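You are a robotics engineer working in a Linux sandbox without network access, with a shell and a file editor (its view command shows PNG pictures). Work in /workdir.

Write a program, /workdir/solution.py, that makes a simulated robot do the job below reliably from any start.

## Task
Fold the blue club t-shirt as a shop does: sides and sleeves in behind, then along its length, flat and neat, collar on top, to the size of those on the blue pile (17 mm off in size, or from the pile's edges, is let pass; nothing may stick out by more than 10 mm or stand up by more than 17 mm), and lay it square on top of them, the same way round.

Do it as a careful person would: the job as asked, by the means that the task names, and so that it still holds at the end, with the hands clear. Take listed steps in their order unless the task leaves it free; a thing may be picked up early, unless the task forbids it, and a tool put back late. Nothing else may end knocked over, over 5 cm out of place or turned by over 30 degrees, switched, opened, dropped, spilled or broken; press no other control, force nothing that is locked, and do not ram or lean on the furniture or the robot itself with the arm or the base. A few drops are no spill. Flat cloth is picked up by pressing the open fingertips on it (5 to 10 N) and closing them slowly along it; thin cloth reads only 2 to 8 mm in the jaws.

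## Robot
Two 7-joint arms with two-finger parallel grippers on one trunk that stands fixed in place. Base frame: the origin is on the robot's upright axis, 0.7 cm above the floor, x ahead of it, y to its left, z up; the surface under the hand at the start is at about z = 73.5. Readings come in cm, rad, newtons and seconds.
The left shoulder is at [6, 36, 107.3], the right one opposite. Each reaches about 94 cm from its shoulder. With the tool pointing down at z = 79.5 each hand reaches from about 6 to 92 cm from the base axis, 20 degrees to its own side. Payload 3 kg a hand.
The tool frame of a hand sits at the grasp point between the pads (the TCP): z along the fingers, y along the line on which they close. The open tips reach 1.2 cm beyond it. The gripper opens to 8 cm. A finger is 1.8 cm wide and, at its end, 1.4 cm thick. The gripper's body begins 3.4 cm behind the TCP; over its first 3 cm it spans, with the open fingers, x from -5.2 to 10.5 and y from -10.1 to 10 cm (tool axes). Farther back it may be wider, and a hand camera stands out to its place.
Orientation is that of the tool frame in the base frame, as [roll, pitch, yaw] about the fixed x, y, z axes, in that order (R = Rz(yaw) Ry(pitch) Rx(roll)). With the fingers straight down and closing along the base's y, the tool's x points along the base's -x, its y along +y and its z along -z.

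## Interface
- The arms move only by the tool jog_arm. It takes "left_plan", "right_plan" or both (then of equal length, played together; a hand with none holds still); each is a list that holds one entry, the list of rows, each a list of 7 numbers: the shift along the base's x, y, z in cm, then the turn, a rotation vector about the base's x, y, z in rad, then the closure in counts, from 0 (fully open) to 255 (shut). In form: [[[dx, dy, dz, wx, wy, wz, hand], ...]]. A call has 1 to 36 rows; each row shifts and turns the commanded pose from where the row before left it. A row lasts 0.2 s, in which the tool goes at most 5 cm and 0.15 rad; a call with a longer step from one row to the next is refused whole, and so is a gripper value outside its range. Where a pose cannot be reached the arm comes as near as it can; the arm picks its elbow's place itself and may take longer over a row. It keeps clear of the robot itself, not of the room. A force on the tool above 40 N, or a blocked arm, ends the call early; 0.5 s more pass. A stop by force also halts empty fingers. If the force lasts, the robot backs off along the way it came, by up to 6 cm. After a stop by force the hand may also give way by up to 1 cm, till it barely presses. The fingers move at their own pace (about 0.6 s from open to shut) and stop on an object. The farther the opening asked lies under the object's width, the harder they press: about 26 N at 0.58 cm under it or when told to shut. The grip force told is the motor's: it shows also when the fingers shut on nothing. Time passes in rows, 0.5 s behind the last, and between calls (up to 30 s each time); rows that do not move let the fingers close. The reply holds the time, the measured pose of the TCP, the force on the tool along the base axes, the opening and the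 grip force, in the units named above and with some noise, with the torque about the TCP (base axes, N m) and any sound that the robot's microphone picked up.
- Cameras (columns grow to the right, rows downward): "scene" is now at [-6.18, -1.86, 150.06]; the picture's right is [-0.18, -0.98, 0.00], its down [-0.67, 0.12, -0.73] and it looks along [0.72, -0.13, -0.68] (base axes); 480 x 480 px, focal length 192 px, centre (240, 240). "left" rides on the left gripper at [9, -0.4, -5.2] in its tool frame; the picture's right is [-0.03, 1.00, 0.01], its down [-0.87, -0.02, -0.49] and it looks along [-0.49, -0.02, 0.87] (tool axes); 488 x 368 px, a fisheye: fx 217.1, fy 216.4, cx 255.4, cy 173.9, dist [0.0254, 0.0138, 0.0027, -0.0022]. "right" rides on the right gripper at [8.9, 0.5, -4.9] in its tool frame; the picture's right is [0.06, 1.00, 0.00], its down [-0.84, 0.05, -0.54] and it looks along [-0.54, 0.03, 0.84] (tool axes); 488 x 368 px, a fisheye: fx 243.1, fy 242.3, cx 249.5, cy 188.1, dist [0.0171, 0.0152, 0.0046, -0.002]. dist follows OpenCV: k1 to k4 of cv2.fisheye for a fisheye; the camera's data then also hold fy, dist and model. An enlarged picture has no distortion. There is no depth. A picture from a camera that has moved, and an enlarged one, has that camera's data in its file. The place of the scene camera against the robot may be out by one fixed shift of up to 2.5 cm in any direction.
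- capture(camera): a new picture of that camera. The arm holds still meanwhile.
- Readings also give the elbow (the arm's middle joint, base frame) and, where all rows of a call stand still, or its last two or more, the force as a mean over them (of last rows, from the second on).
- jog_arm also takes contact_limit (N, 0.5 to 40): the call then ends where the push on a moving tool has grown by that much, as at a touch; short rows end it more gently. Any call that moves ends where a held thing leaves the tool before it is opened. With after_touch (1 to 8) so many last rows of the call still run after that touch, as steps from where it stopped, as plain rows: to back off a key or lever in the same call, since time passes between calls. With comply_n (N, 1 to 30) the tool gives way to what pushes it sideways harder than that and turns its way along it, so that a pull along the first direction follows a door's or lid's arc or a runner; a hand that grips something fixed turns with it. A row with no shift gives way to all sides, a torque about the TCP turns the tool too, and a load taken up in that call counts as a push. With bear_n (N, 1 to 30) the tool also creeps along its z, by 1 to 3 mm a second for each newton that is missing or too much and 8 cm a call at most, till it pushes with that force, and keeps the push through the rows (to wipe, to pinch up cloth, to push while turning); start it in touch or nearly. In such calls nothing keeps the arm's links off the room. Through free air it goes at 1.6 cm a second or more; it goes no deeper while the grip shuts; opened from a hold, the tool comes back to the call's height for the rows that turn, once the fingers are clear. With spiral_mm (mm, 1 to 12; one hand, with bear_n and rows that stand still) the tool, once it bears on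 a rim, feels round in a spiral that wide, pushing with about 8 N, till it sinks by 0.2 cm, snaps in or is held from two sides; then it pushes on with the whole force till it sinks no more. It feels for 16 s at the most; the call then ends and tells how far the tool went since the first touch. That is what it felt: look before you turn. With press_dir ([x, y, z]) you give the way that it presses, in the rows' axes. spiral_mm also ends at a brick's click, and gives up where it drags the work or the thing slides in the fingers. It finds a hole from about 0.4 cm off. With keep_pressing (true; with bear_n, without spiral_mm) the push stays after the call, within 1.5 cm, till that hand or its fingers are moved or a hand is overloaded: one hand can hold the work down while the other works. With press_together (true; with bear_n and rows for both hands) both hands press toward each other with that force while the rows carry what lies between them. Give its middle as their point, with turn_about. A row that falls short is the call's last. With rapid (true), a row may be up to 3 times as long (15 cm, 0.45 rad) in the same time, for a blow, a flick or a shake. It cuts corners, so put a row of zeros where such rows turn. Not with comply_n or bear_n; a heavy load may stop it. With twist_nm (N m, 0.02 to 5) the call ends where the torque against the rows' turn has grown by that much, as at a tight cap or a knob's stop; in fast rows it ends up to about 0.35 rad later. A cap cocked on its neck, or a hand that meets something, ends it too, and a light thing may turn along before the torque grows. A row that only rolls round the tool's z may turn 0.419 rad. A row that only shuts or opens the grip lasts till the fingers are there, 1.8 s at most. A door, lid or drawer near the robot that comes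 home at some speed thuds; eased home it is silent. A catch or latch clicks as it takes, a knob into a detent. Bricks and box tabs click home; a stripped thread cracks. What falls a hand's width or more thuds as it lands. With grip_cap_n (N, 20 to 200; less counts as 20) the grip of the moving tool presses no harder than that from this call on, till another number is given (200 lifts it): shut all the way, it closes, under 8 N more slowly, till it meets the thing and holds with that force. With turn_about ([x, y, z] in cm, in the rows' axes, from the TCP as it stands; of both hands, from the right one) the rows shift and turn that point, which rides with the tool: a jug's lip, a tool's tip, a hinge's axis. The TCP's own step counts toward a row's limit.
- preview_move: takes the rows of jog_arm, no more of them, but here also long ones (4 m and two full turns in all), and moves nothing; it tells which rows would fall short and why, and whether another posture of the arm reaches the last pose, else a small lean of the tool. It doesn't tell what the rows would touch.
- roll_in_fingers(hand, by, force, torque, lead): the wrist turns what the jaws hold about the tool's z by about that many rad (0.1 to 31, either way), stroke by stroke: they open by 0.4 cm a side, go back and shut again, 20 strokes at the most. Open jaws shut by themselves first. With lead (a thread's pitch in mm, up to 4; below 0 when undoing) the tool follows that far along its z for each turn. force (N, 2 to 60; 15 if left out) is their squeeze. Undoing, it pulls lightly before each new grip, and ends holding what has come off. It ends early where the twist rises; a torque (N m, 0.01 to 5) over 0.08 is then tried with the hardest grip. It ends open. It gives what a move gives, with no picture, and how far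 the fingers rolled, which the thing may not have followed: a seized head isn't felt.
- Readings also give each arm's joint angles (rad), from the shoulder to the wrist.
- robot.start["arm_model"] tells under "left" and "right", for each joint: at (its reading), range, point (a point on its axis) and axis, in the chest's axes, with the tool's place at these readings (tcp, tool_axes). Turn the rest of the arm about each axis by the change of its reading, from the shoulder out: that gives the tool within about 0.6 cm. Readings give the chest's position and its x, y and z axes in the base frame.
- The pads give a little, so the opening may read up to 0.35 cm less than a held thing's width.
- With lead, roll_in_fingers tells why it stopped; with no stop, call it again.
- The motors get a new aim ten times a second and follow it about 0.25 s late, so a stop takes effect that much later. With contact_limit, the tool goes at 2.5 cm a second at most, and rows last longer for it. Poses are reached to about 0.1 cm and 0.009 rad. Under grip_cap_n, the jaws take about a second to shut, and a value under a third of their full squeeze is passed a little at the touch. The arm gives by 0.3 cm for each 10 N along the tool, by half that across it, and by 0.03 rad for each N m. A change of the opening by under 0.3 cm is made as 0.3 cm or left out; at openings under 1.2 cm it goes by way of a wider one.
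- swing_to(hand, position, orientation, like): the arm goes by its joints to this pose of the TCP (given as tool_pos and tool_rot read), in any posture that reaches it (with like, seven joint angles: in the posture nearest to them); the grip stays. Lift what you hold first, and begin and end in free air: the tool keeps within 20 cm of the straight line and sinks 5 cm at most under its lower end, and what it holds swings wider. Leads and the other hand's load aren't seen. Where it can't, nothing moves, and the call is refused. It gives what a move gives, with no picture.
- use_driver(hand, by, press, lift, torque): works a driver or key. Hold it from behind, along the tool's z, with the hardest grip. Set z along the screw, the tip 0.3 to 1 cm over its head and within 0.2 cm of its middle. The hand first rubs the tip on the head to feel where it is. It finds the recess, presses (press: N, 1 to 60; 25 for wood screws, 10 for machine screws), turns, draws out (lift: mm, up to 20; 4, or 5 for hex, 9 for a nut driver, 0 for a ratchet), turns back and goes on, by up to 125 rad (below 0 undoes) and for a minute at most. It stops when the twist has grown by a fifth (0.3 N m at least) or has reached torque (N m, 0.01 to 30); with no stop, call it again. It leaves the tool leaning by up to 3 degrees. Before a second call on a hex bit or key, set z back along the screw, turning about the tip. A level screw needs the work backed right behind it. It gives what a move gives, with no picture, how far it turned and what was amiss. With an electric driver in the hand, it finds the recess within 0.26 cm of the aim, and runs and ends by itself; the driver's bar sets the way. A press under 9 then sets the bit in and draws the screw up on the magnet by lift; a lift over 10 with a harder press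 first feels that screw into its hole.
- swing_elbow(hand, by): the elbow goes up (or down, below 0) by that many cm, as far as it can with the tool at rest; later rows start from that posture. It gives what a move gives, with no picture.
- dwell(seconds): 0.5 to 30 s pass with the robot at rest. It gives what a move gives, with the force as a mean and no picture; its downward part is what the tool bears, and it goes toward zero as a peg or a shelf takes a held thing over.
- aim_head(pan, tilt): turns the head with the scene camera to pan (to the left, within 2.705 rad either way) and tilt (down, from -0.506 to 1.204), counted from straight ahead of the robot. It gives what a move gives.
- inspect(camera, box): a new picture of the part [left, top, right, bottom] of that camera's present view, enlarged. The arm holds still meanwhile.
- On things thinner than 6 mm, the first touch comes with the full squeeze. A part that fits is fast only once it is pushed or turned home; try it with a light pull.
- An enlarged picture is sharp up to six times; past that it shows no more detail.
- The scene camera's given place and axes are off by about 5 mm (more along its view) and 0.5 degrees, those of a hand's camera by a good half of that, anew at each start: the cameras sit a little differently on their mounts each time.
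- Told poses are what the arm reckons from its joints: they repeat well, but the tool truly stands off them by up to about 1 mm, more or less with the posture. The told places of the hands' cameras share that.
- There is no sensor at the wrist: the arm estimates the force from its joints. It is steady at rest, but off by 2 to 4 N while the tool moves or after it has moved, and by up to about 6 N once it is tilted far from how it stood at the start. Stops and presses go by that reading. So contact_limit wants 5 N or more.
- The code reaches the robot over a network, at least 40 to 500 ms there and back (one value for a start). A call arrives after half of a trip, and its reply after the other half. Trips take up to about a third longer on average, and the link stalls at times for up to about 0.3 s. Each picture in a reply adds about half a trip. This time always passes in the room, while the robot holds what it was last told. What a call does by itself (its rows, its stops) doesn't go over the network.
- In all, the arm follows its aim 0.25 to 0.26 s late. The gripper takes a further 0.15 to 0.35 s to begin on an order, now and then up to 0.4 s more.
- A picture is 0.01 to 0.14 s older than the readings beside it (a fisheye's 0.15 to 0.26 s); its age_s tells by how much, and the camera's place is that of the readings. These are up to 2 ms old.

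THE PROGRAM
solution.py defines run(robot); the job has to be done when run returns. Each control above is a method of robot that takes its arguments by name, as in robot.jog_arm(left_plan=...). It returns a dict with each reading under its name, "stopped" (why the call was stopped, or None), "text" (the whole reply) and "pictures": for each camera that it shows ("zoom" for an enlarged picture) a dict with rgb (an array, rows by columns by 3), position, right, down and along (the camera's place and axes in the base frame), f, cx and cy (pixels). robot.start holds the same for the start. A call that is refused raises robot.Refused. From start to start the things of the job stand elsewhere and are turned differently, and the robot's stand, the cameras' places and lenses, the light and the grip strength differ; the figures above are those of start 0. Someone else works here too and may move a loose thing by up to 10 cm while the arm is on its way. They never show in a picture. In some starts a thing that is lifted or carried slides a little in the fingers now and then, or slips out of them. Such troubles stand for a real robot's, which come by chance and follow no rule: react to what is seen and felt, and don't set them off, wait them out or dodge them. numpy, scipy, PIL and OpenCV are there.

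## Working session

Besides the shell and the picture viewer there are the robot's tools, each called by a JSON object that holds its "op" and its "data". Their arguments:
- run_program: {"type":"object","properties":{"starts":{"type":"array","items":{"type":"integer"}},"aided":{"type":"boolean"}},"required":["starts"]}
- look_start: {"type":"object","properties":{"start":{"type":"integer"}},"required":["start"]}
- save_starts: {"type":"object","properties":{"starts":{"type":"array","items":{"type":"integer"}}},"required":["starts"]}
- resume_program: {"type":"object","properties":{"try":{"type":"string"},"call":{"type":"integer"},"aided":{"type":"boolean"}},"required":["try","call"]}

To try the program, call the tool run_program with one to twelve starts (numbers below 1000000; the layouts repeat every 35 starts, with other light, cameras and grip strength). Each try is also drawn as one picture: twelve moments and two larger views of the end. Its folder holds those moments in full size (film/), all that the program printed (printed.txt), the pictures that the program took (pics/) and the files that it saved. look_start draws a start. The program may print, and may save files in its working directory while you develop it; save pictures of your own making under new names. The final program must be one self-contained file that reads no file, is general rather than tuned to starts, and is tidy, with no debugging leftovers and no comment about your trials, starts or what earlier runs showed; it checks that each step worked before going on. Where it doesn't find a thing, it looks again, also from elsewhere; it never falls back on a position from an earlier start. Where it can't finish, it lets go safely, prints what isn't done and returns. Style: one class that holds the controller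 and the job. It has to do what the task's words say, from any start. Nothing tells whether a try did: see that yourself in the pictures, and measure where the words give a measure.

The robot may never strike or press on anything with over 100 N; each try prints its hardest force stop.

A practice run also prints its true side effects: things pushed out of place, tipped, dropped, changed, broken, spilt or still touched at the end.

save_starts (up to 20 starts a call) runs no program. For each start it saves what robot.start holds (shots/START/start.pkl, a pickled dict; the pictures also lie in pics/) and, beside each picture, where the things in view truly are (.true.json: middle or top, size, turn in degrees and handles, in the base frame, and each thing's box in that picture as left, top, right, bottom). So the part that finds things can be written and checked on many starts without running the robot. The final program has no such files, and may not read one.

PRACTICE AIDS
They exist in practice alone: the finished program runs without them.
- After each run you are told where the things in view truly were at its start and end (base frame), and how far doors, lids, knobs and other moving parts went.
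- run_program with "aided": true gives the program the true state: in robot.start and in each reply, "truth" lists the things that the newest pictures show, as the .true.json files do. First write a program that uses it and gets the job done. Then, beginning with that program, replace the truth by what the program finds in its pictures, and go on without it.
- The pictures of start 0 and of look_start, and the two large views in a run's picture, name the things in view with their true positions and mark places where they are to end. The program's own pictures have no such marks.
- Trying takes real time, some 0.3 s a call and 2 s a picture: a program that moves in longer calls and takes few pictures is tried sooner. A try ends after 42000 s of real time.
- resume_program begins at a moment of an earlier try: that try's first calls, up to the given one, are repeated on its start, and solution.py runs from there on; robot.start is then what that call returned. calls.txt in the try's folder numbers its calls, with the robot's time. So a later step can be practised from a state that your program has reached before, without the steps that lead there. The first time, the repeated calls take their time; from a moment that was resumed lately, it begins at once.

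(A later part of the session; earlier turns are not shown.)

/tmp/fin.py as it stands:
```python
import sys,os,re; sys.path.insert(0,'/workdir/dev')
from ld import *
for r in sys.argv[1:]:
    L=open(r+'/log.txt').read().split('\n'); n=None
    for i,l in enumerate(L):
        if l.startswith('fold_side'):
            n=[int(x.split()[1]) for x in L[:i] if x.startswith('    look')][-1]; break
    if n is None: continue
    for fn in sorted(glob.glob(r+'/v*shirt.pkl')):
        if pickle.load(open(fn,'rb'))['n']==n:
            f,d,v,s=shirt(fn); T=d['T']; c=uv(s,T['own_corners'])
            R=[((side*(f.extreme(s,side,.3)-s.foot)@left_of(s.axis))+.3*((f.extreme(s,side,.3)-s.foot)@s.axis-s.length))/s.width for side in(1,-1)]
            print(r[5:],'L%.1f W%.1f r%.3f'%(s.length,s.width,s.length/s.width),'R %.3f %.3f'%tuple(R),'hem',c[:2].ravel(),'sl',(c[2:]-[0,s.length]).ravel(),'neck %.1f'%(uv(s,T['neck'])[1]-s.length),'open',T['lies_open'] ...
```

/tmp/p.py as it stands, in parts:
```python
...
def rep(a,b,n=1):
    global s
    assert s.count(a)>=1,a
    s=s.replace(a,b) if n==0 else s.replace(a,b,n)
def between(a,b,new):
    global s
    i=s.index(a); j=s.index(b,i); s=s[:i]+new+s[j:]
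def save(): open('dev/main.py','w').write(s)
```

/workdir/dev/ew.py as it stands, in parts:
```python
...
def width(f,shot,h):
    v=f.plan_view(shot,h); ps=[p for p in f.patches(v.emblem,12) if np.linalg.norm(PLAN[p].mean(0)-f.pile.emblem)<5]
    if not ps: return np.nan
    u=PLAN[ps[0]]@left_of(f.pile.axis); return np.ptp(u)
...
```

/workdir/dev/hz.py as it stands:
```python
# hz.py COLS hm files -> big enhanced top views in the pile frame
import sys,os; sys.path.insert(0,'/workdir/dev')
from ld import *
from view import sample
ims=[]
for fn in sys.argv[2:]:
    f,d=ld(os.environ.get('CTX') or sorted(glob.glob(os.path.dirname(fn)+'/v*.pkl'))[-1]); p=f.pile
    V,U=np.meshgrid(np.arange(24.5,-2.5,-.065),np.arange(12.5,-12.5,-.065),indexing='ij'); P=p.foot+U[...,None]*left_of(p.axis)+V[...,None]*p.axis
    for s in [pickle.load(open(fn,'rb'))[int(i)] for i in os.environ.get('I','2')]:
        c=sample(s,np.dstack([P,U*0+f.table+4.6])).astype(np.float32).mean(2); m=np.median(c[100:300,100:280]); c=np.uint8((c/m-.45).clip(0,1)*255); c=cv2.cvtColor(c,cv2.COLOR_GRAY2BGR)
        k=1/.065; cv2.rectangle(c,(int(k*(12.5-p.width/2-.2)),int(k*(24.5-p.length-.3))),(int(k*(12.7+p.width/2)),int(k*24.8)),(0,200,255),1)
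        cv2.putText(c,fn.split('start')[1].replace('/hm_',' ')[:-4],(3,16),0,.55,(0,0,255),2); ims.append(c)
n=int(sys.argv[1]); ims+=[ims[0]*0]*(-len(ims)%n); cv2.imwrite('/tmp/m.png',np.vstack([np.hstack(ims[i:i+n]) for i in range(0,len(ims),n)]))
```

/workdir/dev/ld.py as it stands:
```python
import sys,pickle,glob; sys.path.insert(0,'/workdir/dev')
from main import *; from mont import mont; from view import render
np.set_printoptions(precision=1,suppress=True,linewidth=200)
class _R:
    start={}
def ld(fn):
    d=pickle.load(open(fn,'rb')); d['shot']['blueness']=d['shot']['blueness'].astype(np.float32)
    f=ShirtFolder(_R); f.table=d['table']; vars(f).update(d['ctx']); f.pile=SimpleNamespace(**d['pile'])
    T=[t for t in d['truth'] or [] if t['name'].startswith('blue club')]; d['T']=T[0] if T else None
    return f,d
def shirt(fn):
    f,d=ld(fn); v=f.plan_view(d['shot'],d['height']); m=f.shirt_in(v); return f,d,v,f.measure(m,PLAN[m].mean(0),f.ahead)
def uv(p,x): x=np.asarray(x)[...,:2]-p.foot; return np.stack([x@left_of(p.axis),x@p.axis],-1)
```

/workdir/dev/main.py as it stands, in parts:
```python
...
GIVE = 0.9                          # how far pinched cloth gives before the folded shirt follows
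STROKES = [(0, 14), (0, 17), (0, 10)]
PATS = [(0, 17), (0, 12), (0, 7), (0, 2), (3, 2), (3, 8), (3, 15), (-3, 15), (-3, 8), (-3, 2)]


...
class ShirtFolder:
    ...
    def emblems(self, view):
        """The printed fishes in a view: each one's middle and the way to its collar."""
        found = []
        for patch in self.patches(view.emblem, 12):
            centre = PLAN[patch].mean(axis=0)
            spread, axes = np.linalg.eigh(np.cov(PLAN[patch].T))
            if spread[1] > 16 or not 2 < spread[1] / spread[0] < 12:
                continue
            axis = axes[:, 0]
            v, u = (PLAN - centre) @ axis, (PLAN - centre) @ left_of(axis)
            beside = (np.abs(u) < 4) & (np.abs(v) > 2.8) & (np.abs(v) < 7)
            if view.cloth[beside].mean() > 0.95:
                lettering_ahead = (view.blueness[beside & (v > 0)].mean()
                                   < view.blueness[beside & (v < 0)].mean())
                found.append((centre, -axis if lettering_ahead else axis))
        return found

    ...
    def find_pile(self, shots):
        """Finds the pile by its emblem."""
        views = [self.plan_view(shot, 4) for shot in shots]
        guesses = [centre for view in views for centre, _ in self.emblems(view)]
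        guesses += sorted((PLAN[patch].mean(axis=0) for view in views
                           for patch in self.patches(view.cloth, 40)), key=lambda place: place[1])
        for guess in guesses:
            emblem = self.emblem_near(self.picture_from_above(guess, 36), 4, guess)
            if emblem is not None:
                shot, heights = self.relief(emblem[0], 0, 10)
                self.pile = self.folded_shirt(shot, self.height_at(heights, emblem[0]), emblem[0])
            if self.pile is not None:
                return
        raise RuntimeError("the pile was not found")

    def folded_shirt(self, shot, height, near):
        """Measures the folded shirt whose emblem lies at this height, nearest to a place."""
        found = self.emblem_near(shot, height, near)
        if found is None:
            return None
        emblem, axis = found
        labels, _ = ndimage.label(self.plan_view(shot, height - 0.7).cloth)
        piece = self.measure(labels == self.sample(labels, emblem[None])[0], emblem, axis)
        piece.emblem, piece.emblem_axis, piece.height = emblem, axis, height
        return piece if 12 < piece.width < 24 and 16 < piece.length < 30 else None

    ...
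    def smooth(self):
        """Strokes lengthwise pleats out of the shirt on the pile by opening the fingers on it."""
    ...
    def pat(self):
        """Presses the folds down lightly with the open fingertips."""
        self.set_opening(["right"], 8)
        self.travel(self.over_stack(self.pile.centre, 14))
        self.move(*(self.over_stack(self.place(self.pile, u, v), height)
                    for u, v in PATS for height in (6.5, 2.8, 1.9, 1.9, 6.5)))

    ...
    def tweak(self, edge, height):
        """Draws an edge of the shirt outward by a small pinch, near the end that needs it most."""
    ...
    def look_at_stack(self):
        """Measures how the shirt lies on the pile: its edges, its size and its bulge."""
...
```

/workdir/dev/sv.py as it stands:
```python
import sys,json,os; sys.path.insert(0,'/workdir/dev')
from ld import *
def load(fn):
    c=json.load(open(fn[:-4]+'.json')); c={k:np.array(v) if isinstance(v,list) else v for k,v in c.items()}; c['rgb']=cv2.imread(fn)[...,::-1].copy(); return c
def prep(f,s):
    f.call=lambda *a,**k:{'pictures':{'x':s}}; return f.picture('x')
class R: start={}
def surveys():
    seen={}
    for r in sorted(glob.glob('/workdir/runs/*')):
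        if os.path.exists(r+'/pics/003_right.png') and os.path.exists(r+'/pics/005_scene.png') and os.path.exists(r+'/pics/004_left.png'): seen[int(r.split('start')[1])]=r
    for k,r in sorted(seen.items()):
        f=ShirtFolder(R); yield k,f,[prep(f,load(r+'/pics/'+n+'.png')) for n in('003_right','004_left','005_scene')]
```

```bash
cd /workdir; sed -n 930,1350p dev/main.py
```

```text
    def flip(self, view, shirt):
        """Takes each corner of the hem with the other side's hand, which turns the shirt over."""
        first, second = HANDS if self.origin[1] < 0 else HANDS[::-1]
        side = SIDE[first]
        outward = side * left_of(shirt.axis)
        self.rest([second])
        self.pinch({first: self.grip(first, self.hem_corner(shirt, -side, 1.6), shirt.axis)}, 3.3, view)
        self.move(self.lifted(5, [first]),
                  {first: self.pose(first, self.place(shirt, 0, 6), 17, shirt.axis)},
                  {first: self.pose(first, self.place(shirt, 22 * side, 14), 9, shirt.axis + outward,
                                    -0.3 * (shirt.axis + outward))}, step=4)
        self.pinch({second: self.grip(second, self.hem_corner(shirt, side, 1.6), -shirt.axis - outward)}, 3.3)
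        self.lay_away(self.draw_taut(HEM_SPAN, np.pi), np.pi)

    def draw_taut(self, most, camera):
        """Draws the hands apart till the cloth is taut or they are `most` apart; gives the span."""
        if self.span() > most - 2:
            return self.span()
        self.move(self.lifted(5), self.pair(20, 36, max(self.span(), 21), camera))
        taut = self.move(self.pair(20, 36, most, camera), step=0.3, contact_limit=5)
        return self.span() - (1.5 if taut else 0)

    def lay_away(self, span, camera):
        """Lets the shirt hang from both hands and lays its lower side away from the robot.

        The hem, known by its width, may end up over the table's edge to keep the shoulders in reach.
        """
        end = min(3, EASY_REACH - 37 - self.origin @ self.ahead) if abs(span - HEM_SPAN) < 3.5 else 3
        self.move(self.lifted(5), self.pair(20, 36, span, camera), self.pair(end + 45, 45, span, camera))
        self.move(*(self.pair(end + ahead, height, span, camera) for ahead, height
                    in ((44, 42.5), (38, 39), (23, 24), (8, 8), (0, 2.2))), step=4)
        self.release(HANDS)
        self.lays.append(1)
        self.shirt_at = self.spot(end + 22, 0)

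    def lay_toward(self, span, camera, drop=39):
        """Lets the shirt hang by `drop` from both hands and draws it flat from the table's edge."""
        self.move(self.lifted(6), self.pair(18, drop - 1, span, camera), self.pair(8, drop + 6, span, camera))
        self.move(*(self.pair(ahead, height, span, camera) for ahead, height
                    in ((-4, drop + 2), (4, drop - 5), (drop - 5.5, 7), (drop, 2.6))), step=4)
        self.release(HANDS)
        self.lays.append(-1)
        self.shirt_at = self.spot(22, 0)

    def lay_by_shoulders(self, view, shirt):
        """Hangs the shirt from its shoulders and draws it flat onto the table, hem first."""
        half = 0.43 * shirt.width
        tops = dict(zip(HANDS, self.ends(shirt, [half, -half])[1]))
        points = {hand: self.place(shirt, SIDE[hand] * half, tops[hand] - self.inset(1.3)) for hand in HANDS}
        if self.misses > 2 or not all(self.in_reach(hand, points[hand]) for hand in HANDS):
            grips = {hand: self.grip(hand, self.hem_corner(shirt, SIDE[hand], 1.6), -shirt.axis) for hand in HANDS}
            self.move(self.on_own_sides(grips))
            self.pinch(grips, 3.3, view)
            self.lay_away(self.draw_taut(HEM_SPAN, np.pi), np.pi)
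            return
        self.pinch({hand: self.grip(hand, points[hand], heading(bearing(shirt.axis) + 0.35 * SIDE[hand]))
                    for hand in HANDS}, 3.2, view)
        self.lay_toward(self.span(), 0.35, 1.24 * shirt.width)

    def slide(self, view, shirt, offset):
        """Draws the shirt sideways to this offset under one hand's fingertips, and straightens it.

        This rolls the trailing sleeve out from under itself. Either hand has its camera on the
        right, away from the things on the mat.
        """
        hand = "left" if offset > self.offset(shirt) else "right"
        straight = bearing(0.7 * self.ahead + 0.3 * unit(self.spot(22, 0)))
        turn = np.clip(straight - bearing(shirt.axis), -0.1, 0.1)
        axis = heading(bearing(shirt.axis) + turn)
        goal = SimpleNamespace(axis=axis, foot=self.spot(29.7 + self.slack(shirt), offset) - 30 * axis)
        u, v = SIDE[hand] * shirt.width / 2, 0.53 * shirt.length
        square = bearing(shirt.axis) + np.pi / 2
        yaw = min(square, self.easy_yaw(hand, self.place(shirt, u, v)) + WRIST_RANGE)
        u -= SIDE[hand] * (1.3 + 4.7 * np.sin(square - yaw))
        while not self.reaches(hand, np.r_[self.place(shirt, u, v), 1.2, yaw, 0, 0]) and v > 8:
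            v -= 0.5
        self.drag(hand, view, np.r_[self.place(shirt, u, v), 1.8, yaw, 0, 0],
                  self.place(goal, u, v) - self.place(shirt, u, v), turn)
        self.shirt_at = self.place(goal, 0, 22)

    @staticmethod
    def slack(shirt):
        """How much of the shirt's length is taken up by a ridge across the body."""
        return max(1.35 * shirt.width - shirt.length, 0)

    def tug(self, view, shirt):
        """Draws the hem toward the robot, which takes out the slack."""
        self.drag("right", view, self.grip("right", self.place(shirt, 0, 6), shirt.axis),
                  -self.slack(shirt) * shirt.axis, 0)

    def drag(self, hand, view, start, shift, turn):
        """Draws cloth over the table under one hand's open fingertips."""
        self.move({OTHER[hand]: self.rest_pose(OTHER[hand]), **self.raised({hand: start}, 9)})
        self.press({hand: start}, 8, view, 7)
        self.move({hand: self.now(hand) + [*shift, 0, turn, 0, 0]}, step=1.2, bear_n=7)
        self.move(self.lifted(6, [hand]))

    # ----------------------------------------------------------------- folding

    @staticmethod
    def arc(starts, goals, rise):
        """Waypoints on half an ellipse; with a rise of 1 it is half a circle."""
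        arc = []
        for angle in np.linspace(0, np.pi, 9):
            arc.append({})
            for hand in starts:
                change = goals[hand] - starts[hand]
                arc[-1][hand] = starts[hand] + change * (1 - np.cos(angle)) / 2
                arc[-1][hand][2] += rise * np.linalg.norm(change[:2]) / 2 * np.sin(angle)
        return arc

    def turn_over(self, arc, opening):
        """Carries pinched cloth over and lets go; after a slip it is laid back."""
        try:
            self.move(*arc, step=4)
        except RuntimeError:
            here = self.lifted(0)
            done = np.argmin([sum(np.linalg.norm((poses[hand] - here[hand])[:3]) for hand in HANDS)
                              for poses in arc])
            self.move(*arc[done::-1], step=4)
            self.release(HANDS, opening, rise=4)
            raise
        self.release(HANDS, opening, 1.5 * unit((arc[-1]["left"] - arc[0]["left"])[:2]), rise=4.5)

    def on_own_sides(self, poses):
        """These poses raised and moved sideways, so that the arms can pass each other."""
        clear = {}
        for hand, pose in poses.items():
            aside = max(0, 18 - SIDE[hand] * self.leftward(pose[:2])) * SIDE[hand] * left_of(self.ahead)
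            ahead = max(0, 40 - (pose[:2] - SHOULDER[hand][:2]) @ self.ahead) * self.ahead
            clear[hand] = np.r_[pose[:2] + aside + ahead, 14, pose[3], 0, 0]
        return clear

    def parting(self, poses):
        """Waypoints on which the hands leave for their own sides: the second one low and first."""
        first, second = poses
        clear = self.on_own_sides(poses)
        return self.raised({first: poses[first], second: clear[second]}, 6, -3), clear

    def fold(self, ways, opening, view):
        """Makes a fold in the first of the ways, each its grips and arc, that the arms can go."""
        for grips, arc in ways:
            above = self.raised(arc[-1], 4.5)
            if self.feasible(self.on_own_sides(grips), self.raised(grips, 9, 4), grips, *arc,
                             above, *self.parting(above)):
                break
        self.move(self.on_own_sides(grips))
        try:
            self.pinch(grips, opening, view)
            self.turn_over(arc, opening)
        finally:
            self.move(*self.parting(self.lifted(0, grips)))

    def fold_side(self, far, view, shirt, lines):
        """Folds in the side of the hand `far`: it takes the sleeve, the other hand the hem.

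        `lines` tells how far from the middle the fold lies at the sleeve and at the hem. The
        hand at the hem ducks as much as it must to pass under the other arm.
        """
        near, side = OTHER[far], SIDE[far]
        outward = side * left_of(shirt.axis)
        sleeve = self.extreme(shirt, side, 0.5) - self.inset(1.2) * unit(outward + 0.45 * shirt.axis)
        ways = []
        for splay, duck, tilts in ((0, 0, (0.3, 0.3)), (0, 0.35, (0, 0.3)), (1, 0.35, (0, 0.15))):
            away = unit(shirt.axis + splay * outward)
            grips = {far: self.grip(far, sleeve, shirt.axis),
                     near: self.pose(near, self.hem_corner(shirt, side, 1.3), 1.8, -away, duck * away)}
            goals = {}
            for (hand, grip), line, tilt in zip(grips.items(), lines + FOLD_LOSS, tilts):
                flap = (grip[:2] - shirt.foot) @ outward - line
                goals[hand] = grip + [*(-2 * flap * outward), 0.8, 0, *(tilt * outward)]
                while hand == far and not self.in_reach(hand, goals[hand][:2]):
                    goals[hand][:2] -= 0.2 * shirt.axis
                if not self.reaches(hand, goals[hand]):
                    goals[hand] = self.grip(hand, goals[hand][:2], -heading(grip[3])) + [0, 0, 1, 0, 0, 0]
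            ways.append((grips, self.arc(grips, goals, 0.85)))
        self.fold(ways, 2.8, view)

    def side_lines(self, shirt):
        """How far each side lies from the middle, at the sleeves and at the hem."""
        top, hem = (self.borders(shirt.mask, shirt.foot, shirt.axis, stations * shirt.length)
                    for stations in (np.linspace(0.62, 0.85, 9), np.linspace(0.05, 0.25, 9)))
        return {hand: np.array([np.median(top[hand]), np.median(hem[hand])]) for hand in HANDS}

    def fold_sides(self):
        """Folds both sides in to the pile's width, a little narrower toward the hem."""
        view, shirt = self.look_at_shirt()
        half = shirt.width / 2
        wanted, error = (self.pile.width - NARROWER) / 2, np.zeros(2)
        for hand in ("right", "left"):
            width = shirt.width
            for _ in range(4):
                lines = self.side_lines(shirt)
                target = lines[hand][1] - half + wanted
                if hand == "left":
                    error = lines["right"] + target - 2 * wanted
                if np.abs(error).max() > 2.5:
                    raise RuntimeError("a side fold came out crooked")
                try:
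                    self.fold_side(hand, view, shirt, target - 0.7 * error)
                except RuntimeError as setback:
                    print(f"The side fold had a setback: {setback}.")
                view, shirt = self.look_at_shirt()
                if shirt.width < width - 2:
                    break
            else:
                raise RuntimeError("the sides could not be folded")

    def fold_length(self):
        """Folds the hem over to the collar, first drawing the strip near if need be.

        The hands lean apart, so that the forearms have room.
        """
        view, strip = self.look_at_shirt()
        if abs(strip.width - self.pile.width + NARROWER.mean()) > 1.8 or strip.length < 1.8 * self.pile.length:
            raise RuntimeError("the folded sides do not match the pile")
        landing = 2 * (strip.length - self.pile.length) - 2
        pull = max(0, self.place(strip, 0, landing) @ self.ahead - EASY_REACH)
        halves = self.borders(strip.mask, strip.foot, strip.axis, [2, 3, 4])
        aside = self.middle_line(strip, np.linspace(0.78, 0.88, 9) * strip.length)
        ways = []
        for inward, forward in ((0.15, 0.13), (0, 0), (0.3, 0)):
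            grips, starts, goals = {}, {}, {}
            for hand in HANDS:
                outward = SIDE[hand] * left_of(strip.axis)
                u = SIDE[hand] * max(np.median(halves[hand]) - 1.8, 6)
                hem = max(self.ends(strip, [u])[0][0], self.near + 1.5 - self.place(strip, u, 0) @ self.ahead)
                grips[hand] = self.pose(hand, self.place(strip, u, hem + self.inset(0.7)), 2.2, outward,
                                        forward * strip.axis - inward * outward)
                starts[hand] = grips[hand] + [*(-pull * strip.axis), 0.5, 0, 0, 0]
                goals[hand] = self.pose(hand, self.place(strip, u + aside, landing - pull - hem), 3.7, outward,
                                        -0.3 * outward - 0.25 * strip.axis)
            ways.append((grips, self.arc(starts, goals, 0.73)))
        self.fold(ways, 3.6, view)
        self.shirt_at = self.place(strip, 0, strip.length - pull - 9)

    # ---------------------------------------------------------------- stacking

    def carry_to_pile(self):
        """Lifts the folded shirt by its fold and lays it on the pile, collar first, front up."""
        self.look_at_pile()
        view, parcel = self.look_at_shirt(1.5)
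        pile = self.pile
        if abs(parcel.width - pile.width) > 2.4 or abs(parcel.length - pile.length) > 4:
            raise RuntimeError("the folded shirt does not match the pile")
        quarter = min((np.pi / 2, -np.pi / 2), key=lambda turn: max(
            abs(bearing(parcel.axis) + turn - self.easy_yaw("right", parcel.foot)),
            abs(bearing(pile.axis) - turn - self.easy_yaw("right", pile.foot))))
        yaw = bearing(parcel.axis) + quarter
        middle = self.middle_line(parcel, np.arange(2, 8))
        self.pinch({"right": np.r_[self.place(parcel, middle, 3.5), 2.8, yaw, 0.22 * parcel.axis]},
                   8, view, force=10, bear_n=12)

        def over_pile(v, height, lean=0.0):
            return {"right": np.r_[self.place(pile, 0, v), pile.height + height,
                                   bearing(pile.axis) - quarter, lean * pile.axis]}

        drop, lean = pile.length - 4, 0.35 - 0.15 * max(0, pile.axis @ left_of(self.ahead))
        self.move(*({"right": np.r_[self.place(parcel, 0, v), height, yaw, 0, 0]}
                    for v, height in ((5.5, 11), (13, 20), (13, pile.height + drop + 5))),
                  over_pile(drop + 7, drop + 5), step=4)
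        self.follow_pile()
        self.move(over_pile(drop + 6.6, drop + 0.6), over_pile(drop + 0.6, drop - 1.9), over_pile(11.1, 9.1),
                  over_pile(7.2, 4.6, lean / 2), over_pile(5.2, 1.9, lean), step=3)
        self.release(["right"], 4.8, -2 * pile.axis, rise=6)

    def follow_pile(self):
        """Goes by the pile's emblem, seen past the hanging shirt, if the pile has been moved."""
        pile = self.pile
        found = self.emblem_near(self.picture("right"), pile.height, pile.emblem)
        if found is not None and 1.5 < np.linalg.norm(found[0] - pile.emblem) < 15:
            turn = heading(bearing(found[1]) - bearing(pile.emblem_axis))
            turn = np.array([turn, left_of(turn)])
            pile.centre, pile.foot = found[0] + (np.array([pile.centre, pile.foot]) - pile.emblem) @ turn
            pile.axis = pile.axis @ turn
            pile.emblem, pile.emblem_axis = found

    def over_stack(self, xy, height):
        """The right hand this far over the pile's top, with its fingers across the pile."""
        pose = self.pose("right", self.pile.centre, 0, -self.pile.axis)
        return {"right": np.r_[xy, self.pile.height + height, pose[3], 0, 0]}

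    def smooth(self):
        """Strokes lengthwise pleats out of the shirt on the pile by opening the fingers on it."""
        self.travel(self.over_stack(self.pile.centre, 14))
        for u, v in STROKES:
            spot = self.place(self.pile, u, v)
            self.set_opening(["right"], 2.5)
            self.move(*(self.over_stack(spot, height) for height in (8, 8, 8, 4, 2.1)))
            self.release(["right"], 8, rise=6)

    def pat(self):
        """Presses the folds down lightly with the open fingertips."""
        self.set_opening(["right"], 8)
        self.travel(self.over_stack(self.pile.centre, 14))
        self.move(*(self.over_stack(self.place(self.pile, u, v), height)
                    for u, v in PATS for height in (6.5, 2.8, 1.9, 1.9, 6.5)))

    def nip(self, xy, height):
        """Pinches a little of the cloth that lies on the pile, this far over its top."""
        self.travel(self.over_stack(xy, height + 12))
        for opening, depth in ((2.5, 0.6), (4, 1.1), (5.5, 1.6)):
            self.set_opening(["right"], opening)
            self.move(*(self.over_stack(xy, height + by) for by in (6, 1, -depth)))
            self.set_opening(["right"], 0)
            self.stand(["right"])
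            if self.holds("right"):
                return
        raise RuntimeError("the shirt on the pile could not be pinched")

    def tweak(self, edge, height):
        """Draws an edge of the shirt outward by a small pinch, near the end that needs it most."""
        start = np.average(edge.ends, axis=0, weights=np.maximum(edge.pulls, 0)) - 2 * edge.out
        end = start + (edge.pulls.max() + GIVE) * edge.out
        self.nip(start, height)
        with suppress(RuntimeError):
            self.move(self.over_stack(start, height + 1.2), self.over_stack(end, height + 1.2),
                      self.over_stack(end, height + 0.4), step=0.7)
        self.release(["right"], 5, rise=6)

    def pile_relief(self):
        """A picture from above the pile, the heights around it, and where they peak."""
        shot, heights = self.relief(self.pile.centre, 0, self.pile.height + 9)
        return shot, heights, PLAN[self.patches(heights > heights.max() - 0.05, 0)[0]].mean(axis=0)

    def edges(self, mask, axis, length, width):
        """The shirt's two edges along an axis of the pile.

        Each has a place near either end, how far it overhangs there, and how far it should go out.
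        """
        centre, stations = self.pile.centre, np.outer([-1, 1], np.linspace(0.19, 0.35, 9)) * length
        reaches = [list(self.borders(mask, centre, axis, end).values()) for end in stations]
        reaches = np.percentile(reaches, 70, axis=2).T
        overhangs = reaches - width / 2 - 0.2
        pulls = np.maximum((overhangs[::-1] - overhangs) / 2, -overhangs - 0.3)
        return [SimpleNamespace(out=out, overhangs=overhangs[side], pulls=pulls[side],
                                ends=centre + np.outer(stations[:, -1], axis) + np.outer(reaches[side], out))
                for side, out in enumerate((left_of(axis), -left_of(axis)))]

    def look_at_stack(self):
        """Measures how the shirt lies on the pile: its edges, its size and its bulge."""
        pile = self.pile
        shot, heights, _ = self.pile_relief()
        stack = self.folded_shirt(shot, self.height_at(heights, pile.centre, 8), pile.centre)
        if stack is None or stack.height < pile.height + 0.7 or stack.axis @ pile.axis < 0.8:
            raise RuntimeError("the shirt does not lie folded and front up on the pile")
        u, v = (PLAN - pile.foot) @ left_of(pile.axis), (PLAN - pile.foot) @ pile.axis
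        over_pile = (np.abs(u) < pile.width / 2) & (v > 0)
        collar = (np.abs(u) < 0.4 * pile.width) & (v > 0.7 * pile.length)
        shirt = stack.mask & ((heights > pile.height + 0.9) | collar | ~over_pile)
        shirt = cv2.findNonZero(cv2.morphologyEx(np.uint8(shirt), cv2.MORPH_OPEN, disc(0.6)))
        shirt = cv2.fillConvexPoly(np.zeros(heights.shape), cv2.convexHull(shirt), 1)
        stack.edges = (self.edges(shirt, pile.axis, pile.length, pile.width)
                       + self.edges(shirt, left_of(pile.axis), pile.width, pile.length))
        overhangs = np.array([edge.overhangs for edge in stack.edges])
        oversize = (overhangs[::2] + overhangs[1::2]).mean(axis=1)
        stack.error = max(np.abs(overhangs).max(), np.abs(oversize).max())
        stack.bulge = heights.max() - stack.height
        return stack

    def square_up(self):
        """Works the shirt till it lies flat and square on the pile, and checks that it does."""
        self.smooth()
        for rounds_left in (4, 3, 2, 1, 0):
            self.pat()
            stack = self.look_at_stack()
            edge = max(stack.edges, key=lambda edge: edge.pulls.max())
            if rounds_left and edge.pulls.max() > 0.8:
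                self.tweak(edge, stack.height - self.pile.height)
            elif stack.bulge < 1.3:
                break
        if max(stack.error, stack.bulge) > TOLERANCE:
            raise RuntimeError("the shirt does not lie flat and square on the pile")

    def take_off_pile(self):
        """Picks the shirt up by its highest point, if it lies on the pile."""
        _, heights, peak = self.pile_relief()
        if heights.max() > self.pile.height + 1.4:
            self.nip(peak, heights.max() - self.pile.height)
            self.move(self.lifted(20, ["right"]), step=3)

    # ------------------------------------------------------------------ the job

    def persist(self, step, remedy=None):
        """Gives a step three tries."""
        for _ in range(2):
            try:
                return step()
            except RuntimeError as setback:
                print(f"Trying again: {setback}.")
                self.let_go()
                if remedy is not None:
                    remedy()
        return step()

    def fold_and_stack(self):
        self.spread()
        self.calibrate()
        self.look_at_pile()
        self.fold_sides()
        self.persist(self.fold_length)
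        self.persist(self.carry_to_pile)
        self.square_up()

    def run(self):
        try:
            self.survey()
            self.persist(self.fold_and_stack, self.take_off_pile)
            print("The shirt lies folded on the pile.")
        except RuntimeError as failure:
            print(f"Not done: {failure}.")
        if self.origin is not None:
            with suppress(RuntimeError):
                self.let_go()


def run(robot):
    ShirtFolder(robot).run()
```

```bash
cd /workdir; cat dev/ew.py; python3 dev/ew.py 055; python3 dev/ew.py 054; cat dev/p.py; cat dev/build.sh
```

```text
# emblem width of the shirt on the pile (first and last relief) against the carry pinch
import sys,re; sys.path.insert(0,'dev')
from ld import *
from sv import prep
from multiprocessing import Pool
def width(f,shot,h):
    v=f.plan_view(shot,h); ps=[p for p in f.patches(v.emblem,12) if np.linalg.norm(PLAN[p].mean(0)-f.pile.emblem)<5]
    if not ps: return np.nan
    u=PLAN[ps[0]]@left_of(f.pile.axis); return np.ptp(u)
def one(r):
  try:
    log=open(r+'/log.txt').read(); c=log[log.index('carry_to_pile'):]; c=c[:c.index('square_up')]
    pf=sorted(glob.glob(r+'/v*_over.pkl'))[0]; pp=[x for x in sorted(glob.glob(r+'/v*_pile.pkl')) if x<pf][-1]
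    f,d=ld(pp); w0=width(f,d['shot'],f.pile.height); out=[]
    hs=sorted(glob.glob(r+'/hm_*.pkl'))
    for fn in (hs[2],hs[-1]):
        shots=pickle.load(open(fn,'rb'))
        shots=[prep(f,s) for s in shots]; it=iter(shots); f.picture_from_above=lambda *a,**k: next(it)
        s,H,_=f.pile_relief(); out.append(width(f,s,f.height_at(H,f.pile.centre))-w0)
    return '%s %s w%s>%s e%.1f %+.1f %+.1f'%(r[5:8]+':'+r.split('start')[1],'STOP' if 'passed its limit' in c else '',re.search(r' w(\d\S+)',c)[1],re.search(r'rel.* w (\S+)',c)[1],w0,*out)
  except Exception as e: return r[5:]+' -'
with Pool(8) as P: print(*P.map(one,sorted(sum((glob.glob('runs/%s_*'%n) for n in sys.argv[1:]),[]))),sep=' | ')
055:132  w0.78>0.66 e9.5 -0.1 -0.1 | 055:138  w0.86>0.74 e9.5 +0.3 +0.1 | 055:143 STOP w2.11>0.7 e9.5 -1.3 -1.4 | 055:144  w0.90>0.86 e9.5 -0.0 +0.3 | 055:145  w1.00>0.82 e9.5 +0.3 +0.4 | 055:148  w0.90>0.7 e9.5 -0.4 -0.4 | 055:152  w0.61>0.51 e9.4 -0.4 -0.3 | 055:153  w1.20>0.87 e9.5 +0.1 +0.1 | 055:154  w0.76>0.7 e9.6 -0.3 -0.4 | 055:157  w0.90>0.87 e9.4 +0.2 +0.2 | 055:159  w0.84>0.8 e9.7 +0.0 +0.0 | 055:162  w0.84>0.75 e9.6 +0.1 -0.9
054:130  w1.09>0.94 e9.2 +0.1 +0.1 | 054:131  w0.84>0.78 e9.6 +0.3 +0.2 | 054:132  w0.72>0.48 e9.5 -0.0 -0.3 | 054:133  w0.68>0.61 e9.5 -0.2 -0.2 | 054:134  w1.13>0.82 e9.6 +0.2 +0.2 | 054:135  w0.87>0.84 e9.6 +0.2 +0.2 | 054:136  w0.87>0.78 e9.4 -0.3 -0.2 | 054:137  w1.06>0.92 e9.6 -0.0 -0.2 | 054_start138 - | 054:139  w0.81>0.68 e9.6 -0.2 -0.3 | 054:140  w1.54>1.25 e9.6 -0.1 +0.0 | 054:142  w1.04>0.87 e9.4 -0.2 +0.1
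import re
s=open('dev/main.py').read()
def rep(a,b,n=1):
    global s
    assert s.count(a)>=1,a
    s=s.replace(a,b) if n==0 else s.replace(a,b,n)
def between(a,b,new):
    global s
    i=s.index(a); j=s.index(b,i); s=s[:i]+new+s[j:]
def save(): open('dev/main.py','w').write(s)
cd /workdir; cat dev/main.py dev/hook.py > solution.py; echo "$1" >> solution.py; python3 -c "import ast;ast.parse(open('solution.py').read())"
```

```bash
cd /workdir; cat dev/hook.py; cat dev/drop.py; cat dev/fin.py
```

```text
# ---- development hook ----
import time, pickle, traceback
_log=open('log.txt','w',buffering=1)
_arm=open('arm.txt','w',buffering=1)
def print(*a): _log.write(' '.join(map(str,a))+'\n')
np.set_printoptions(precision=1,suppress=True,linewidth=200)
class Stop(BaseException): pass
def _brief(r):
    if isinstance(r,SimpleNamespace) and hasattr(r,'length'):
        return 'c%s a%.1f L%.1f W%.1f'%(r.centre,np.degrees(bearing(r.axis)),r.length,r.width)+(' h%.2f e%s ea%.1f'%(r.height,r.emblem,np.degrees(bearing(r.emblem_axis))) if hasattr(r,'height') else '')
    if isinstance(r,tuple): return ' '.join(_brief(x) for x in r)
    if isinstance(r,(bool,np.bool_,str,float,int)): return str(r)
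    return ''
class Dev(ShirtFolder):
    EXTRA=False; REDO=None; LIMIT=1e9; STOP_AT=None; REAL=1e9
    def __init__(s,robot):
        super().__init__(robot); s.n=0; s.t0=time.time(); s.k=0; s.depth=0; s.marks=None
    def call(s,name,**k):
        if s.state.get('t',0)>s.LIMIT or time.time()-s.t0>s.REAL: raise Stop('limit')
        s.n+=1; t=s.state.get('t',0)
        if name=='swing_to': print('      swing',s.n,k['hand'],np.array(s.state[k['hand']+'_joint angles']))
        r=super().call(name,**k)
        for l in r['text'].split('\n'):
            if not l.startswith(('t:','left_','right_','chest','head','taken','left joints','right joints','stops so far','hardest press','every row')) and 'of its own' not in l and 'as was asked' not in l: print('      >',s.n,name,l.replace('out of reach, approached as far as the arm can','').replace('; another posture of the arm reaches the last pose','')[:130])
        if name in('jog_arm','swing_to'):
            c=99 if s.mat is None else np.array(s.state['right_elbow'][:2])@left_of(s.ahead)-s.mat+100
            _arm.write('%d %s t%.1f wall %.0f '%(s.n,name[:5],s.state['t'],c)+' | '.join('%s e%s q%s'%(s.now(h),np.array(s.state[h+'_elbow']).round(),np.array(s.state[h+'_joint angles'])) for h in HANDS)+'\n')
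            if c<11: print('      ! elbow to wall %.0f'%c,s.n)
        return r
    def truth(s):
        for t in s.state.get('truth',[]):
            if t['name'].startswith('blue club'): return t
    def picture(s,cam):
        s.shot=super().picture(cam); s.shot['name']=cam; return s.shot
    def keep(s,tag,height=0.4,centre=None):
        s.k+=1; sh={k:v for k,v in s.shot.items()}
        s.kept=dict(tag=tag,shot=sh,table=s.table,height=height,centre=centre,truth=s.state.get('truth'),pinch=[],n=s.n,
                    ctx={k:getattr(s,k) for k in ('ahead','near','mat','origin','shirt_at','camera_shift','view_lean')},pile=s.slim(s.pile),hands={h:s.now(h) for h in HANDS})
        s.kept['shot']['blueness']=sh['blueness'].astype(np.float16); s.flush()
    def slim(s,p): return None if p is None else {k:v for k,v in vars(p).items() if k!='mask'}
    def flush(s): pickle.dump(s.kept,open('v%02d_%s.pkl'%(s.k,s.kept['tag']),'wb'))
    def look_at_shirt(s,height=FLAT):
        v,p=super().look_at_shirt(height); s.keep('shirt',height,s.shirt_at); t=s.truth()
        print('    look',s.n,_brief(p),'area %.0f'%(p.mask.sum()/25),'flat/sl',int(s.body_is_flat(p)),'%.3f %.3f off %.1f'%(s.sleeve_reach(p,1),s.sleeve_reach(p,-1),s.offset(p)),'open',t and t['lies_open'],'top %.1f'%(t['top_z']-s.table) if t else '')
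        return v,p
    def look_at_pile(s):
        super().look_at_pile(); s.keep('pile',s.pile.height-.7,s.pile.centre); print('    pile',s.n,_brief(s.pile))
    def follow_pile(s):
        e=s.pile.emblem; s.EXTRA and s.zoom(s.now('right')[:2],18); super().follow_pile(); s.keep('over',s.pile.height,s.pile.centre); f=s.emblem_near(s.shot,s.pile.height,e); t=s.truth()
        print('    over: emblem moved',f and f[0]-e,'hang',t and (s.tool('right')[0][2]-np.array([t['neck']]+t['own_corners'][:2])[:,2]))
    def look_at_stack(s):
        r=super().look_at_stack(); p=s.pile
        print('    stack',s.n,*[n+'%+.1f%+.1f'%tuple(e.overhangs) for n,e in zip('LRFC',r.edges)],'p%.1f bulge %.1f'%(max(e.pulls.max() for e in r.edges),r.bulge))
        return r
    def recognise(s,p):
        f=super().recognise(p); print('    fit %.2f axis %.0f crease %d hem %d sleeves %d'%(f.match,np.degrees(bearing(f.axis)),f.crease,len(f.hem),len(f.sleeves))); return f
    def press(s,grips,*a,**k):
        s.kept['pinch']+=[g for g in grips.values()]; s.flush(); super().press(grips,*a,**k)
    def release(s,hands,*a,**k):
        if s.pile and len(hands)==1 and np.linalg.norm(s.now('right')[:2]-s.pile.centre)<11 and s.closure['right']==255: print('    rel',uv(s.pile,s.now('right')),'w',s.state['right_gripper_width'])
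        s.lastw={h:s.state[h+'_gripper_width'] for h in HANDS}; super().release(hands,*a,**k)
    def plan_view(s,shot,height=FLAT):
        s.lastview=super().plan_view(shot,height)
        if height==0.8: s.keep('trail',0.8,s.spot(16,0))
        return s.lastview
    def pinch(s,grips,opening,view=None,**k):
        t=s.state['t']
        try: super().pinch(grips,opening,view,**k)
        except RuntimeError: print('    MISS',getattr(s,'lastw','')); raise
        finally:
            m=''
            if view is not None:
                a=s.lastview.seen&(np.linalg.norm(PLAN-next(iter(grips.values()))[:2],axis=2)<6); m='diff %.2f'%np.mean(s.lastview.cloth[a]!=view.cloth[a])
            print('    pinch',s.n,m,*['%s %s lean%.2f F%.0f w%.2f'%(h[0],s.now(h)[:3],np.linalg.norm(s.now(h)[4:]),s.state[h+'_force'][2],s.state[h+'_gripper_width']) for h in grips],'dt %.1f'%(s.state['t']-t))
    def survey(s):
        super().survey(); s.keep('pile',s.pile.height-.7,s.pile.centre)
        print('    table %.2f yaw %.1f near %.1f mat %.1f origin %s pile %s'%(s.table,np.degrees(bearing(s.ahead)),s.near,s.mat,s.origin,_brief(s.pile)))
    def zoom(s,xy,h=2,R=17):
        c=s.call('capture',camera='scene')['pictures']['scene']; d=np.r_[xy,s.table+h]-c['position']; z=d@c['along']
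        u,v=c['cx']+c['f']*(d@c['right'])/z,c['cy']+c['f']*(d@c['down'])/z; r=c['f']*R/z
        s.call('inspect',camera='scene',box=[int(u-r),int(v-r),int(u+r),int(v+r)])
    def top(s,tag):
        s.call('capture',camera='right'); t=s.truth(); print('    top',tag,s.n,t and '%.1f'%(t['top_z']-s.table),t and (np.array(t['own_corners'])[:,2]-s.table))
    def hm(s,tag):
        shots=[]
        for dx,dy in((0,-3),(0,9),(8,3)):
            c=s.picture_from_above(s.pile.centre+[dx,0],22,dy); shots.append({k:v for k,v in c.items() if k not in('blueness','brightness','gripper')})
        s.nh=getattr(s,'nh',0)+1; pickle.dump(shots,open('hm_%02d_%s.pkl'%(s.nh,tag),'wb')); t=s.truth()
        if t: print('    hm',tag,s.n,'top %.1f'%(t['top_z']-s.table),'neck',uv(s.pile,t['neck']),'hem',uv(s.pile,t['own_corners'][:2])[:,1],'foldc',np.sort(uv(s.pile,t['corners'])[:,1])[:2])
    def relief(s,centre,*a):
        shots=[]; inner=s.picture
        def pic(c): shots.append(inner(c)); return shots[-1]
        s.picture=pic
        try: r=super().relief(centre,*(a or (0,11)))
        finally: del s.picture
        s.nh=getattr(s,'nh',0)+1; H=r[1]; t=s.truth(); m=H[H!=0]
        pickle.dump([{k:v for k,v in c.items() if k not in('blueness','brightness')} for c in shots],open('hm_%02d_%s.pkl'%(s.nh,getattr(s,'tag','')),'wb'))
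        pl=[x['top_z']-s.table for x in s.state.get('truth',[]) if 't-shirt' in x['name'] and x is not t]
        print('    relief',s.nh,getattr(s,'tag',''),'n%d mid %.1f med %.1f max %.1f'%(s.n,s.height_at(H,centre),np.median(m),m.max()),end_truth(s,t) if s.pile and t else np.array(pl))
        return r
    def final_zoom(s):
        s.zoom(s.pile.centre,5)
        for t in s.state.get('truth',[]):
            if 't-shirt' in t['name']: print('    truth',{k:v for k,v in t.items() if k not in('box','name')})
def end_truth(s,t): return 'top %.1f neck %s hem %s foldc %s'%(t['top_z']-s.table,uv(s.pile,t['neck']),uv(s.pile,t['own_corners'][:2]).mean(0),np.sort(uv(s.pile,t['corners'])[:,1])[:2])
def _stage(name):
    inner=getattr(Dev,name)
    def f(s,*a,**k):
        print('%s n%d t%.0f real%.0f'%(name,s.n,s.state.get('t',0),time.time()-s.t0),*[x for x in a if isinstance(x,(str,float)) or type(x)==int and x>0])
        if name==s.STOP_AT: raise Stop(name)
        if name=='square_up' and s.EXTRA: s.tag='laid'; s.relief(s.pile.centre); s.tag=''
        try: r=inner(s,*a,**k)
        finally:
            if name=='square_up': s.keep('stack',s.pile.height+1.7,s.pile.centre)
        if name=='square_up' and s.REDO and s.REDO(s): s.REDO=None; raise RuntimeError('forced redo')
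        if _brief(r): print('    ->',_brief(r))
        return r
    setattr(Dev,name,f)
for _n in 'survey pick draw_out lay_hanging_side_out lay_away lay_toward draw_taut slide tug flip lay_by_shoulders fold_side fold_length carry_to_pile tweak square_up take_off_pile let_go'.split():
    if hasattr(Dev,_n): _stage(_n)
def go(d,f):
    try: f()
    except Stop as e: print('STOP',e)
    except Exception: print(traceback.format_exc())
    print('end n%d t%.0f real%.0f'%(d.n,d.state.get('t',0),time.time()-d.t0)); d.LIMIT=d.REAL=1e9
    if d.pile is not None: d.final_zoom()
def run(robot):
    d=Dev(robot); go(d,d.run)
def uv(p,x): x=np.asarray(x)[...,:2]-p.foot; return np.stack([x@left_of(p.axis),x@p.axis],-1)
# practice: let go on purpose, to test the recovery
_pinch=Dev.pinch
def pinch(s,grips,*a,**k):
    _pinch(s,grips,*a,**k)
def label(s):
    s.call('capture',camera='scene'); t=s.truth(); o=[]
    if not t: return
    for h in HANDS:
        d=np.linalg.norm(np.array(t['own_corners']+[t['neck']])-s.tool(h)[0],axis=1); o.append('HhSsN'[d.argmin()]+'%.0f'%d.min() if s.holds(h) else '_')
    print('    holds','-'.join(o)+'/%.0f'%s.span())
_move=Dev.move
def move(s,*w,**k):
    r=_move(s,*w,**k); h=[x for x in HANDS if s.holds(x)]
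    if h and min(s.now(x)[2] for x in h)>41.5:
        if len(h)==2: label(s)
        if s.armed:
            s.armed=False; s.drops+=1; who=h if len(h)==1 else [HANDS,['left'],['right']][(s.seed+s.drops)%3]
            print('DROP',who); s.set_opening(who,3.3); s.stand(who); raise RuntimeError('drop')
    return r
Dev.move=move; Dev.armed=False; Dev.drops=0
_sh=Dev.lay_by_shoulders
def sh(s,*a): s.armed=True; return _sh(s,*a)
Dev.lay_by_shoulders=sh
_ly=Dev.lay_hanging_side_out
def ly(s): label(s); return _ly(s)
Dev.lay_hanging_side_out=ly
_sv=Dev.survey
def sv(s): _sv(s); s.seed=int(s.table*1000); s.armed=s.seed%4==0
Dev.survey=sv
# fin.py COLS runs -> last top view of the stack (enhanced) + oblique views, from pics/
import sys,glob,json,cv2,numpy as np
ims=[]
for r in sys.argv[2:]:
    fs=sorted(glob.glob(r+'/pics/*right.png'))[-3:]; col=[]
    for fn in fs[-1:]:
        im=cv2.imread(fn).astype(float); b=np.log((im[...,0]+6)/(im[...,2]+6)); m=np.uint8(b-np.percentile(b,30)>.4); n,l,st,c=cv2.connectedComponentsWithStats(m); x,y=c[1+st[1:,4].argmax()]
        M=np.float32([[1.5,0,195-1.5*x],[0,1.5,195-1.5*y]]); o=cv2.warpAffine(im,M,(390,390),flags=cv2.INTER_CUBIC); g=np.median(im[m>0].max(1))
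        col.append(np.uint8((o/g*150).clip(0,255)))
    o=np.vstack(col); cv2.putText(o,r.split('start')[1],(3,20),0,.7,(0,0,255),2); ims.append(o)
n=int(sys.argv[1]); ims+=[ims[0]*0]*(-len(ims)%n); cv2.imwrite('/tmp/m.png',np.vstack([np.hstack(ims[i:i+n]) for i in range(0,len(ims),n)]))
```

```bash
cd /workdir; python3 - <<'E'
exec(open('dev/p.py').read())
rep('''STROKES = [(0, 14), (0, 17), (0, 10)]
''','''STROKES = [(0, 14), (0, 17), (0, 10)]
SIDE_STROKES = [(2.5, 17), (-2.5, 17), (2.5, 12), (-2.5, 12)]
''')
rep('''each one's middle and the way to its collar."""''','''each one's middle, the way to its collar, and its width."""''')
rep('''found.append((centre, -axis if lettering_ahead else axis))''','''found.append((centre, -axis if lettering_ahead else axis, np.ptp(u[patch])))''')
rep('''[centre for view in views for centre, _ in self.emblems(view)]''','''[emblem[0] for view in views for emblem in self.emblems(view)]''')
rep('''        emblem, axis = found
''','''        emblem, axis, _ = found
''')
rep('''        piece.emblem, piece.emblem_axis, piece.height = emblem, axis, height
''','''        piece.emblem, piece.emblem_axis, piece.emblem_width = found
        piece.height = height
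''')
rep('''            pile.emblem, pile.emblem_axis = found
''','''            pile.emblem, pile.emblem_axis, _ = found
''')
rep('''    def smooth(self):''','''    def smooth(self, strokes):''')
rep('''for u, v in STROKES:''','''for u, v in strokes:''')
between('''        self.smooth()
''','''        if max(stack.error, stack.bulge)''','''        self.smooth(STROKES)
        side_strokes = SIDE_STROKES
        for rounds_left in (4, 3, 2, 1, 0):
            self.pat()
            stack = self.look_at_stack()
            edge = max(stack.edges, key=lambda edge: edge.pulls.max())
            pleated = stack.emblem_width < self.pile.emblem_width - 0.7
            if rounds_left and pleated and side_strokes:
                self.smooth(side_strokes)
                side_strokes = []
            elif rounds_left and edge.pulls.max() > 0.8:
                self.tweak(edge, stack.height - self.pile.height)
            elif stack.bulge < 1.3:
                break
''')
save()
E
grep -n "stack\|tweak" runs/055_start162/log.txt; python3 dev/hz.py 4 $(ls runs/055_start162/hm_*.pkl | tail -n +3)
```

```text
51:    stack 236 L+0.4-1.4 R+0.4+1.4 F-1.1-1.6 C-0.2+1.0 p1.4 bulge 0.9
52:tweak n236 t420 real3293 2.200000000000003
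55:    stack 254 L+0.6-0.8 R+0.0+0.9 F-1.0-1.8 C+0.3+1.0 p1.5 bulge 0.8
56:tweak n254 t453 real3547 2.0000000000000036
59:    stack 272 L+0.0-0.9 R+0.0+0.9 F-0.3-1.0 C+0.2+1.0 p1.0 bulge 1.0
60:tweak n272 t490 real3803 2.100000000000003
63:    stack 290 L+0.2-0.5 R-0.2+0.2 F+0.3+0.5 C-0.6-0.3 p0.4 bulge 1.1
```

View /tmp/m.png

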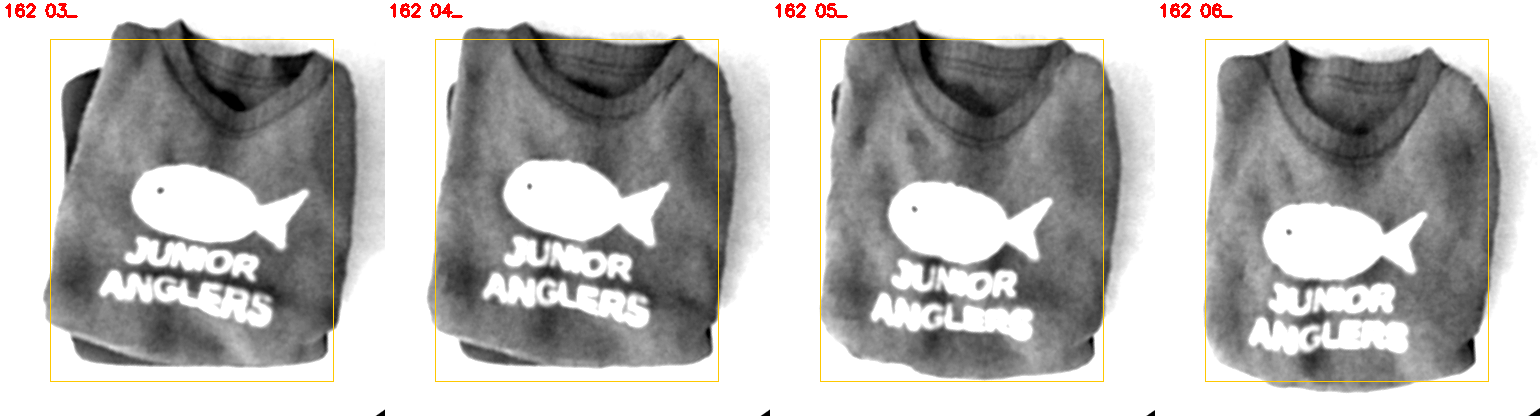

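```bash
cd /workdir; for r in runs/054_* runs/055_*; do n=$(grep -m1 -E "contact|limit" $r/log.txt | awk '{print $2}'); echo "${r#runs/} $(grep -m1 -E "contact|limit" $r/log.txt | cut -c9-100) :: $(grep -m1 "^$n " $r/arm.txt | sed 's/|.*//' | cut -d' ' -f6-)"; done; sed -n 1,8p runs/055_start144/log.txt; sed -n 1,14p runs/055_start144/calls.txt | cut -c1-250
```

```text
054_start130  :: 
054_start131  :: 
054_start132  :: 
054_start133  :: 
054_start134  :: 
054_start135  :: 
054_start136  :: 
054_start137  :: 
054_start138 10 jog_arm stopped in row 24 (left hand): the force on the tool passed its limit at 41 N (th :: [39.8 25.1  1.7 -0.   0.   0. ] e[ 24.  31. 134.] q[ 0.3  0.3  0.   2.8 -0.2  0.   0.5] 
054_start139  :: 
054_start140  :: 
054_start142  :: 
055_start132  :: 
055_start138  :: 
055_start143 231 jog_arm stopped in row 1 (right hand): the force on the tool passed its limit at 40 N (t :: [57.5 45.7 30.  -1.5  0.   0. ] e[ 12.  38. 139.] q[ 0.1 -0.1 -0.2  2.2 -0.   1.  -1.7] 
055_start144 10 jog_arm stopped in row 16 (left hand): the force on the tool passed its limit at 40 N (th :: [44.6 30.   2.8  0.  -0.   0. ] e[ 24.  34. 134.] q[ 0.1  0.3  0.   2.7 -0.   0.1  0.2] 
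055_start145  :: 
055_start148  :: 
055_start152  :: 
055_start153  :: 
055_start154  :: 
055_start157  :: 
055_start159  :: 
055_start162 10 jog_arm stopped in row 16 (left hand): the force on the tool passed its limit at 40 N (th :: [33.2  8.   2.8 -0.   0.   0. ] e[ 22.  27. 134.] q[ 0.4  0.4  0.3  2.7 -0.7  0.2  1.3] 
survey n0 t0 real0
      > 10 jog_arm stopped in row 16 (left hand): the force on the tool passed its limit at 40 N (the readings are from after the stop); the commande
    relief 1  n23 mid 3.0 med 2.9 max 3.4 []
    table 75.09 yaw 4.2 near 27.5 mat 35.0 origin [38.5  9.9] pile c[ 59.4 -28.5] a47.2 L21.8 W18.0 h3.00 e[ 57.9 -29. ] ea47.4
    look 31 c[54.8  3.7] a-27.1 L22.0 W19.5 area 344 flat/sl 0 0.330 0.348 off -17.3 open None 
pick n31 t51 real38 right
    pinch 38 diff 0.05 r [63.1 -3.4  1.5] lean0.01 F5 w0.47 dt 10.9
draw_out n38 t63 real133 right
1 1.3 s aim_head
2 3.0 s jog_arm
3 4.5 s dwell
4 5.0 s capture
5 6.8 s dwell
6 7.2 s capture
7 9.0 s dwell
8 9.5 s capture
9 12.6 s jog_arm
10 16.6 s jog_arm
11 21.3 s jog_arm
12 24.1 s jog_arm
13 25.7 s dwell
14 26.1 s capture
```

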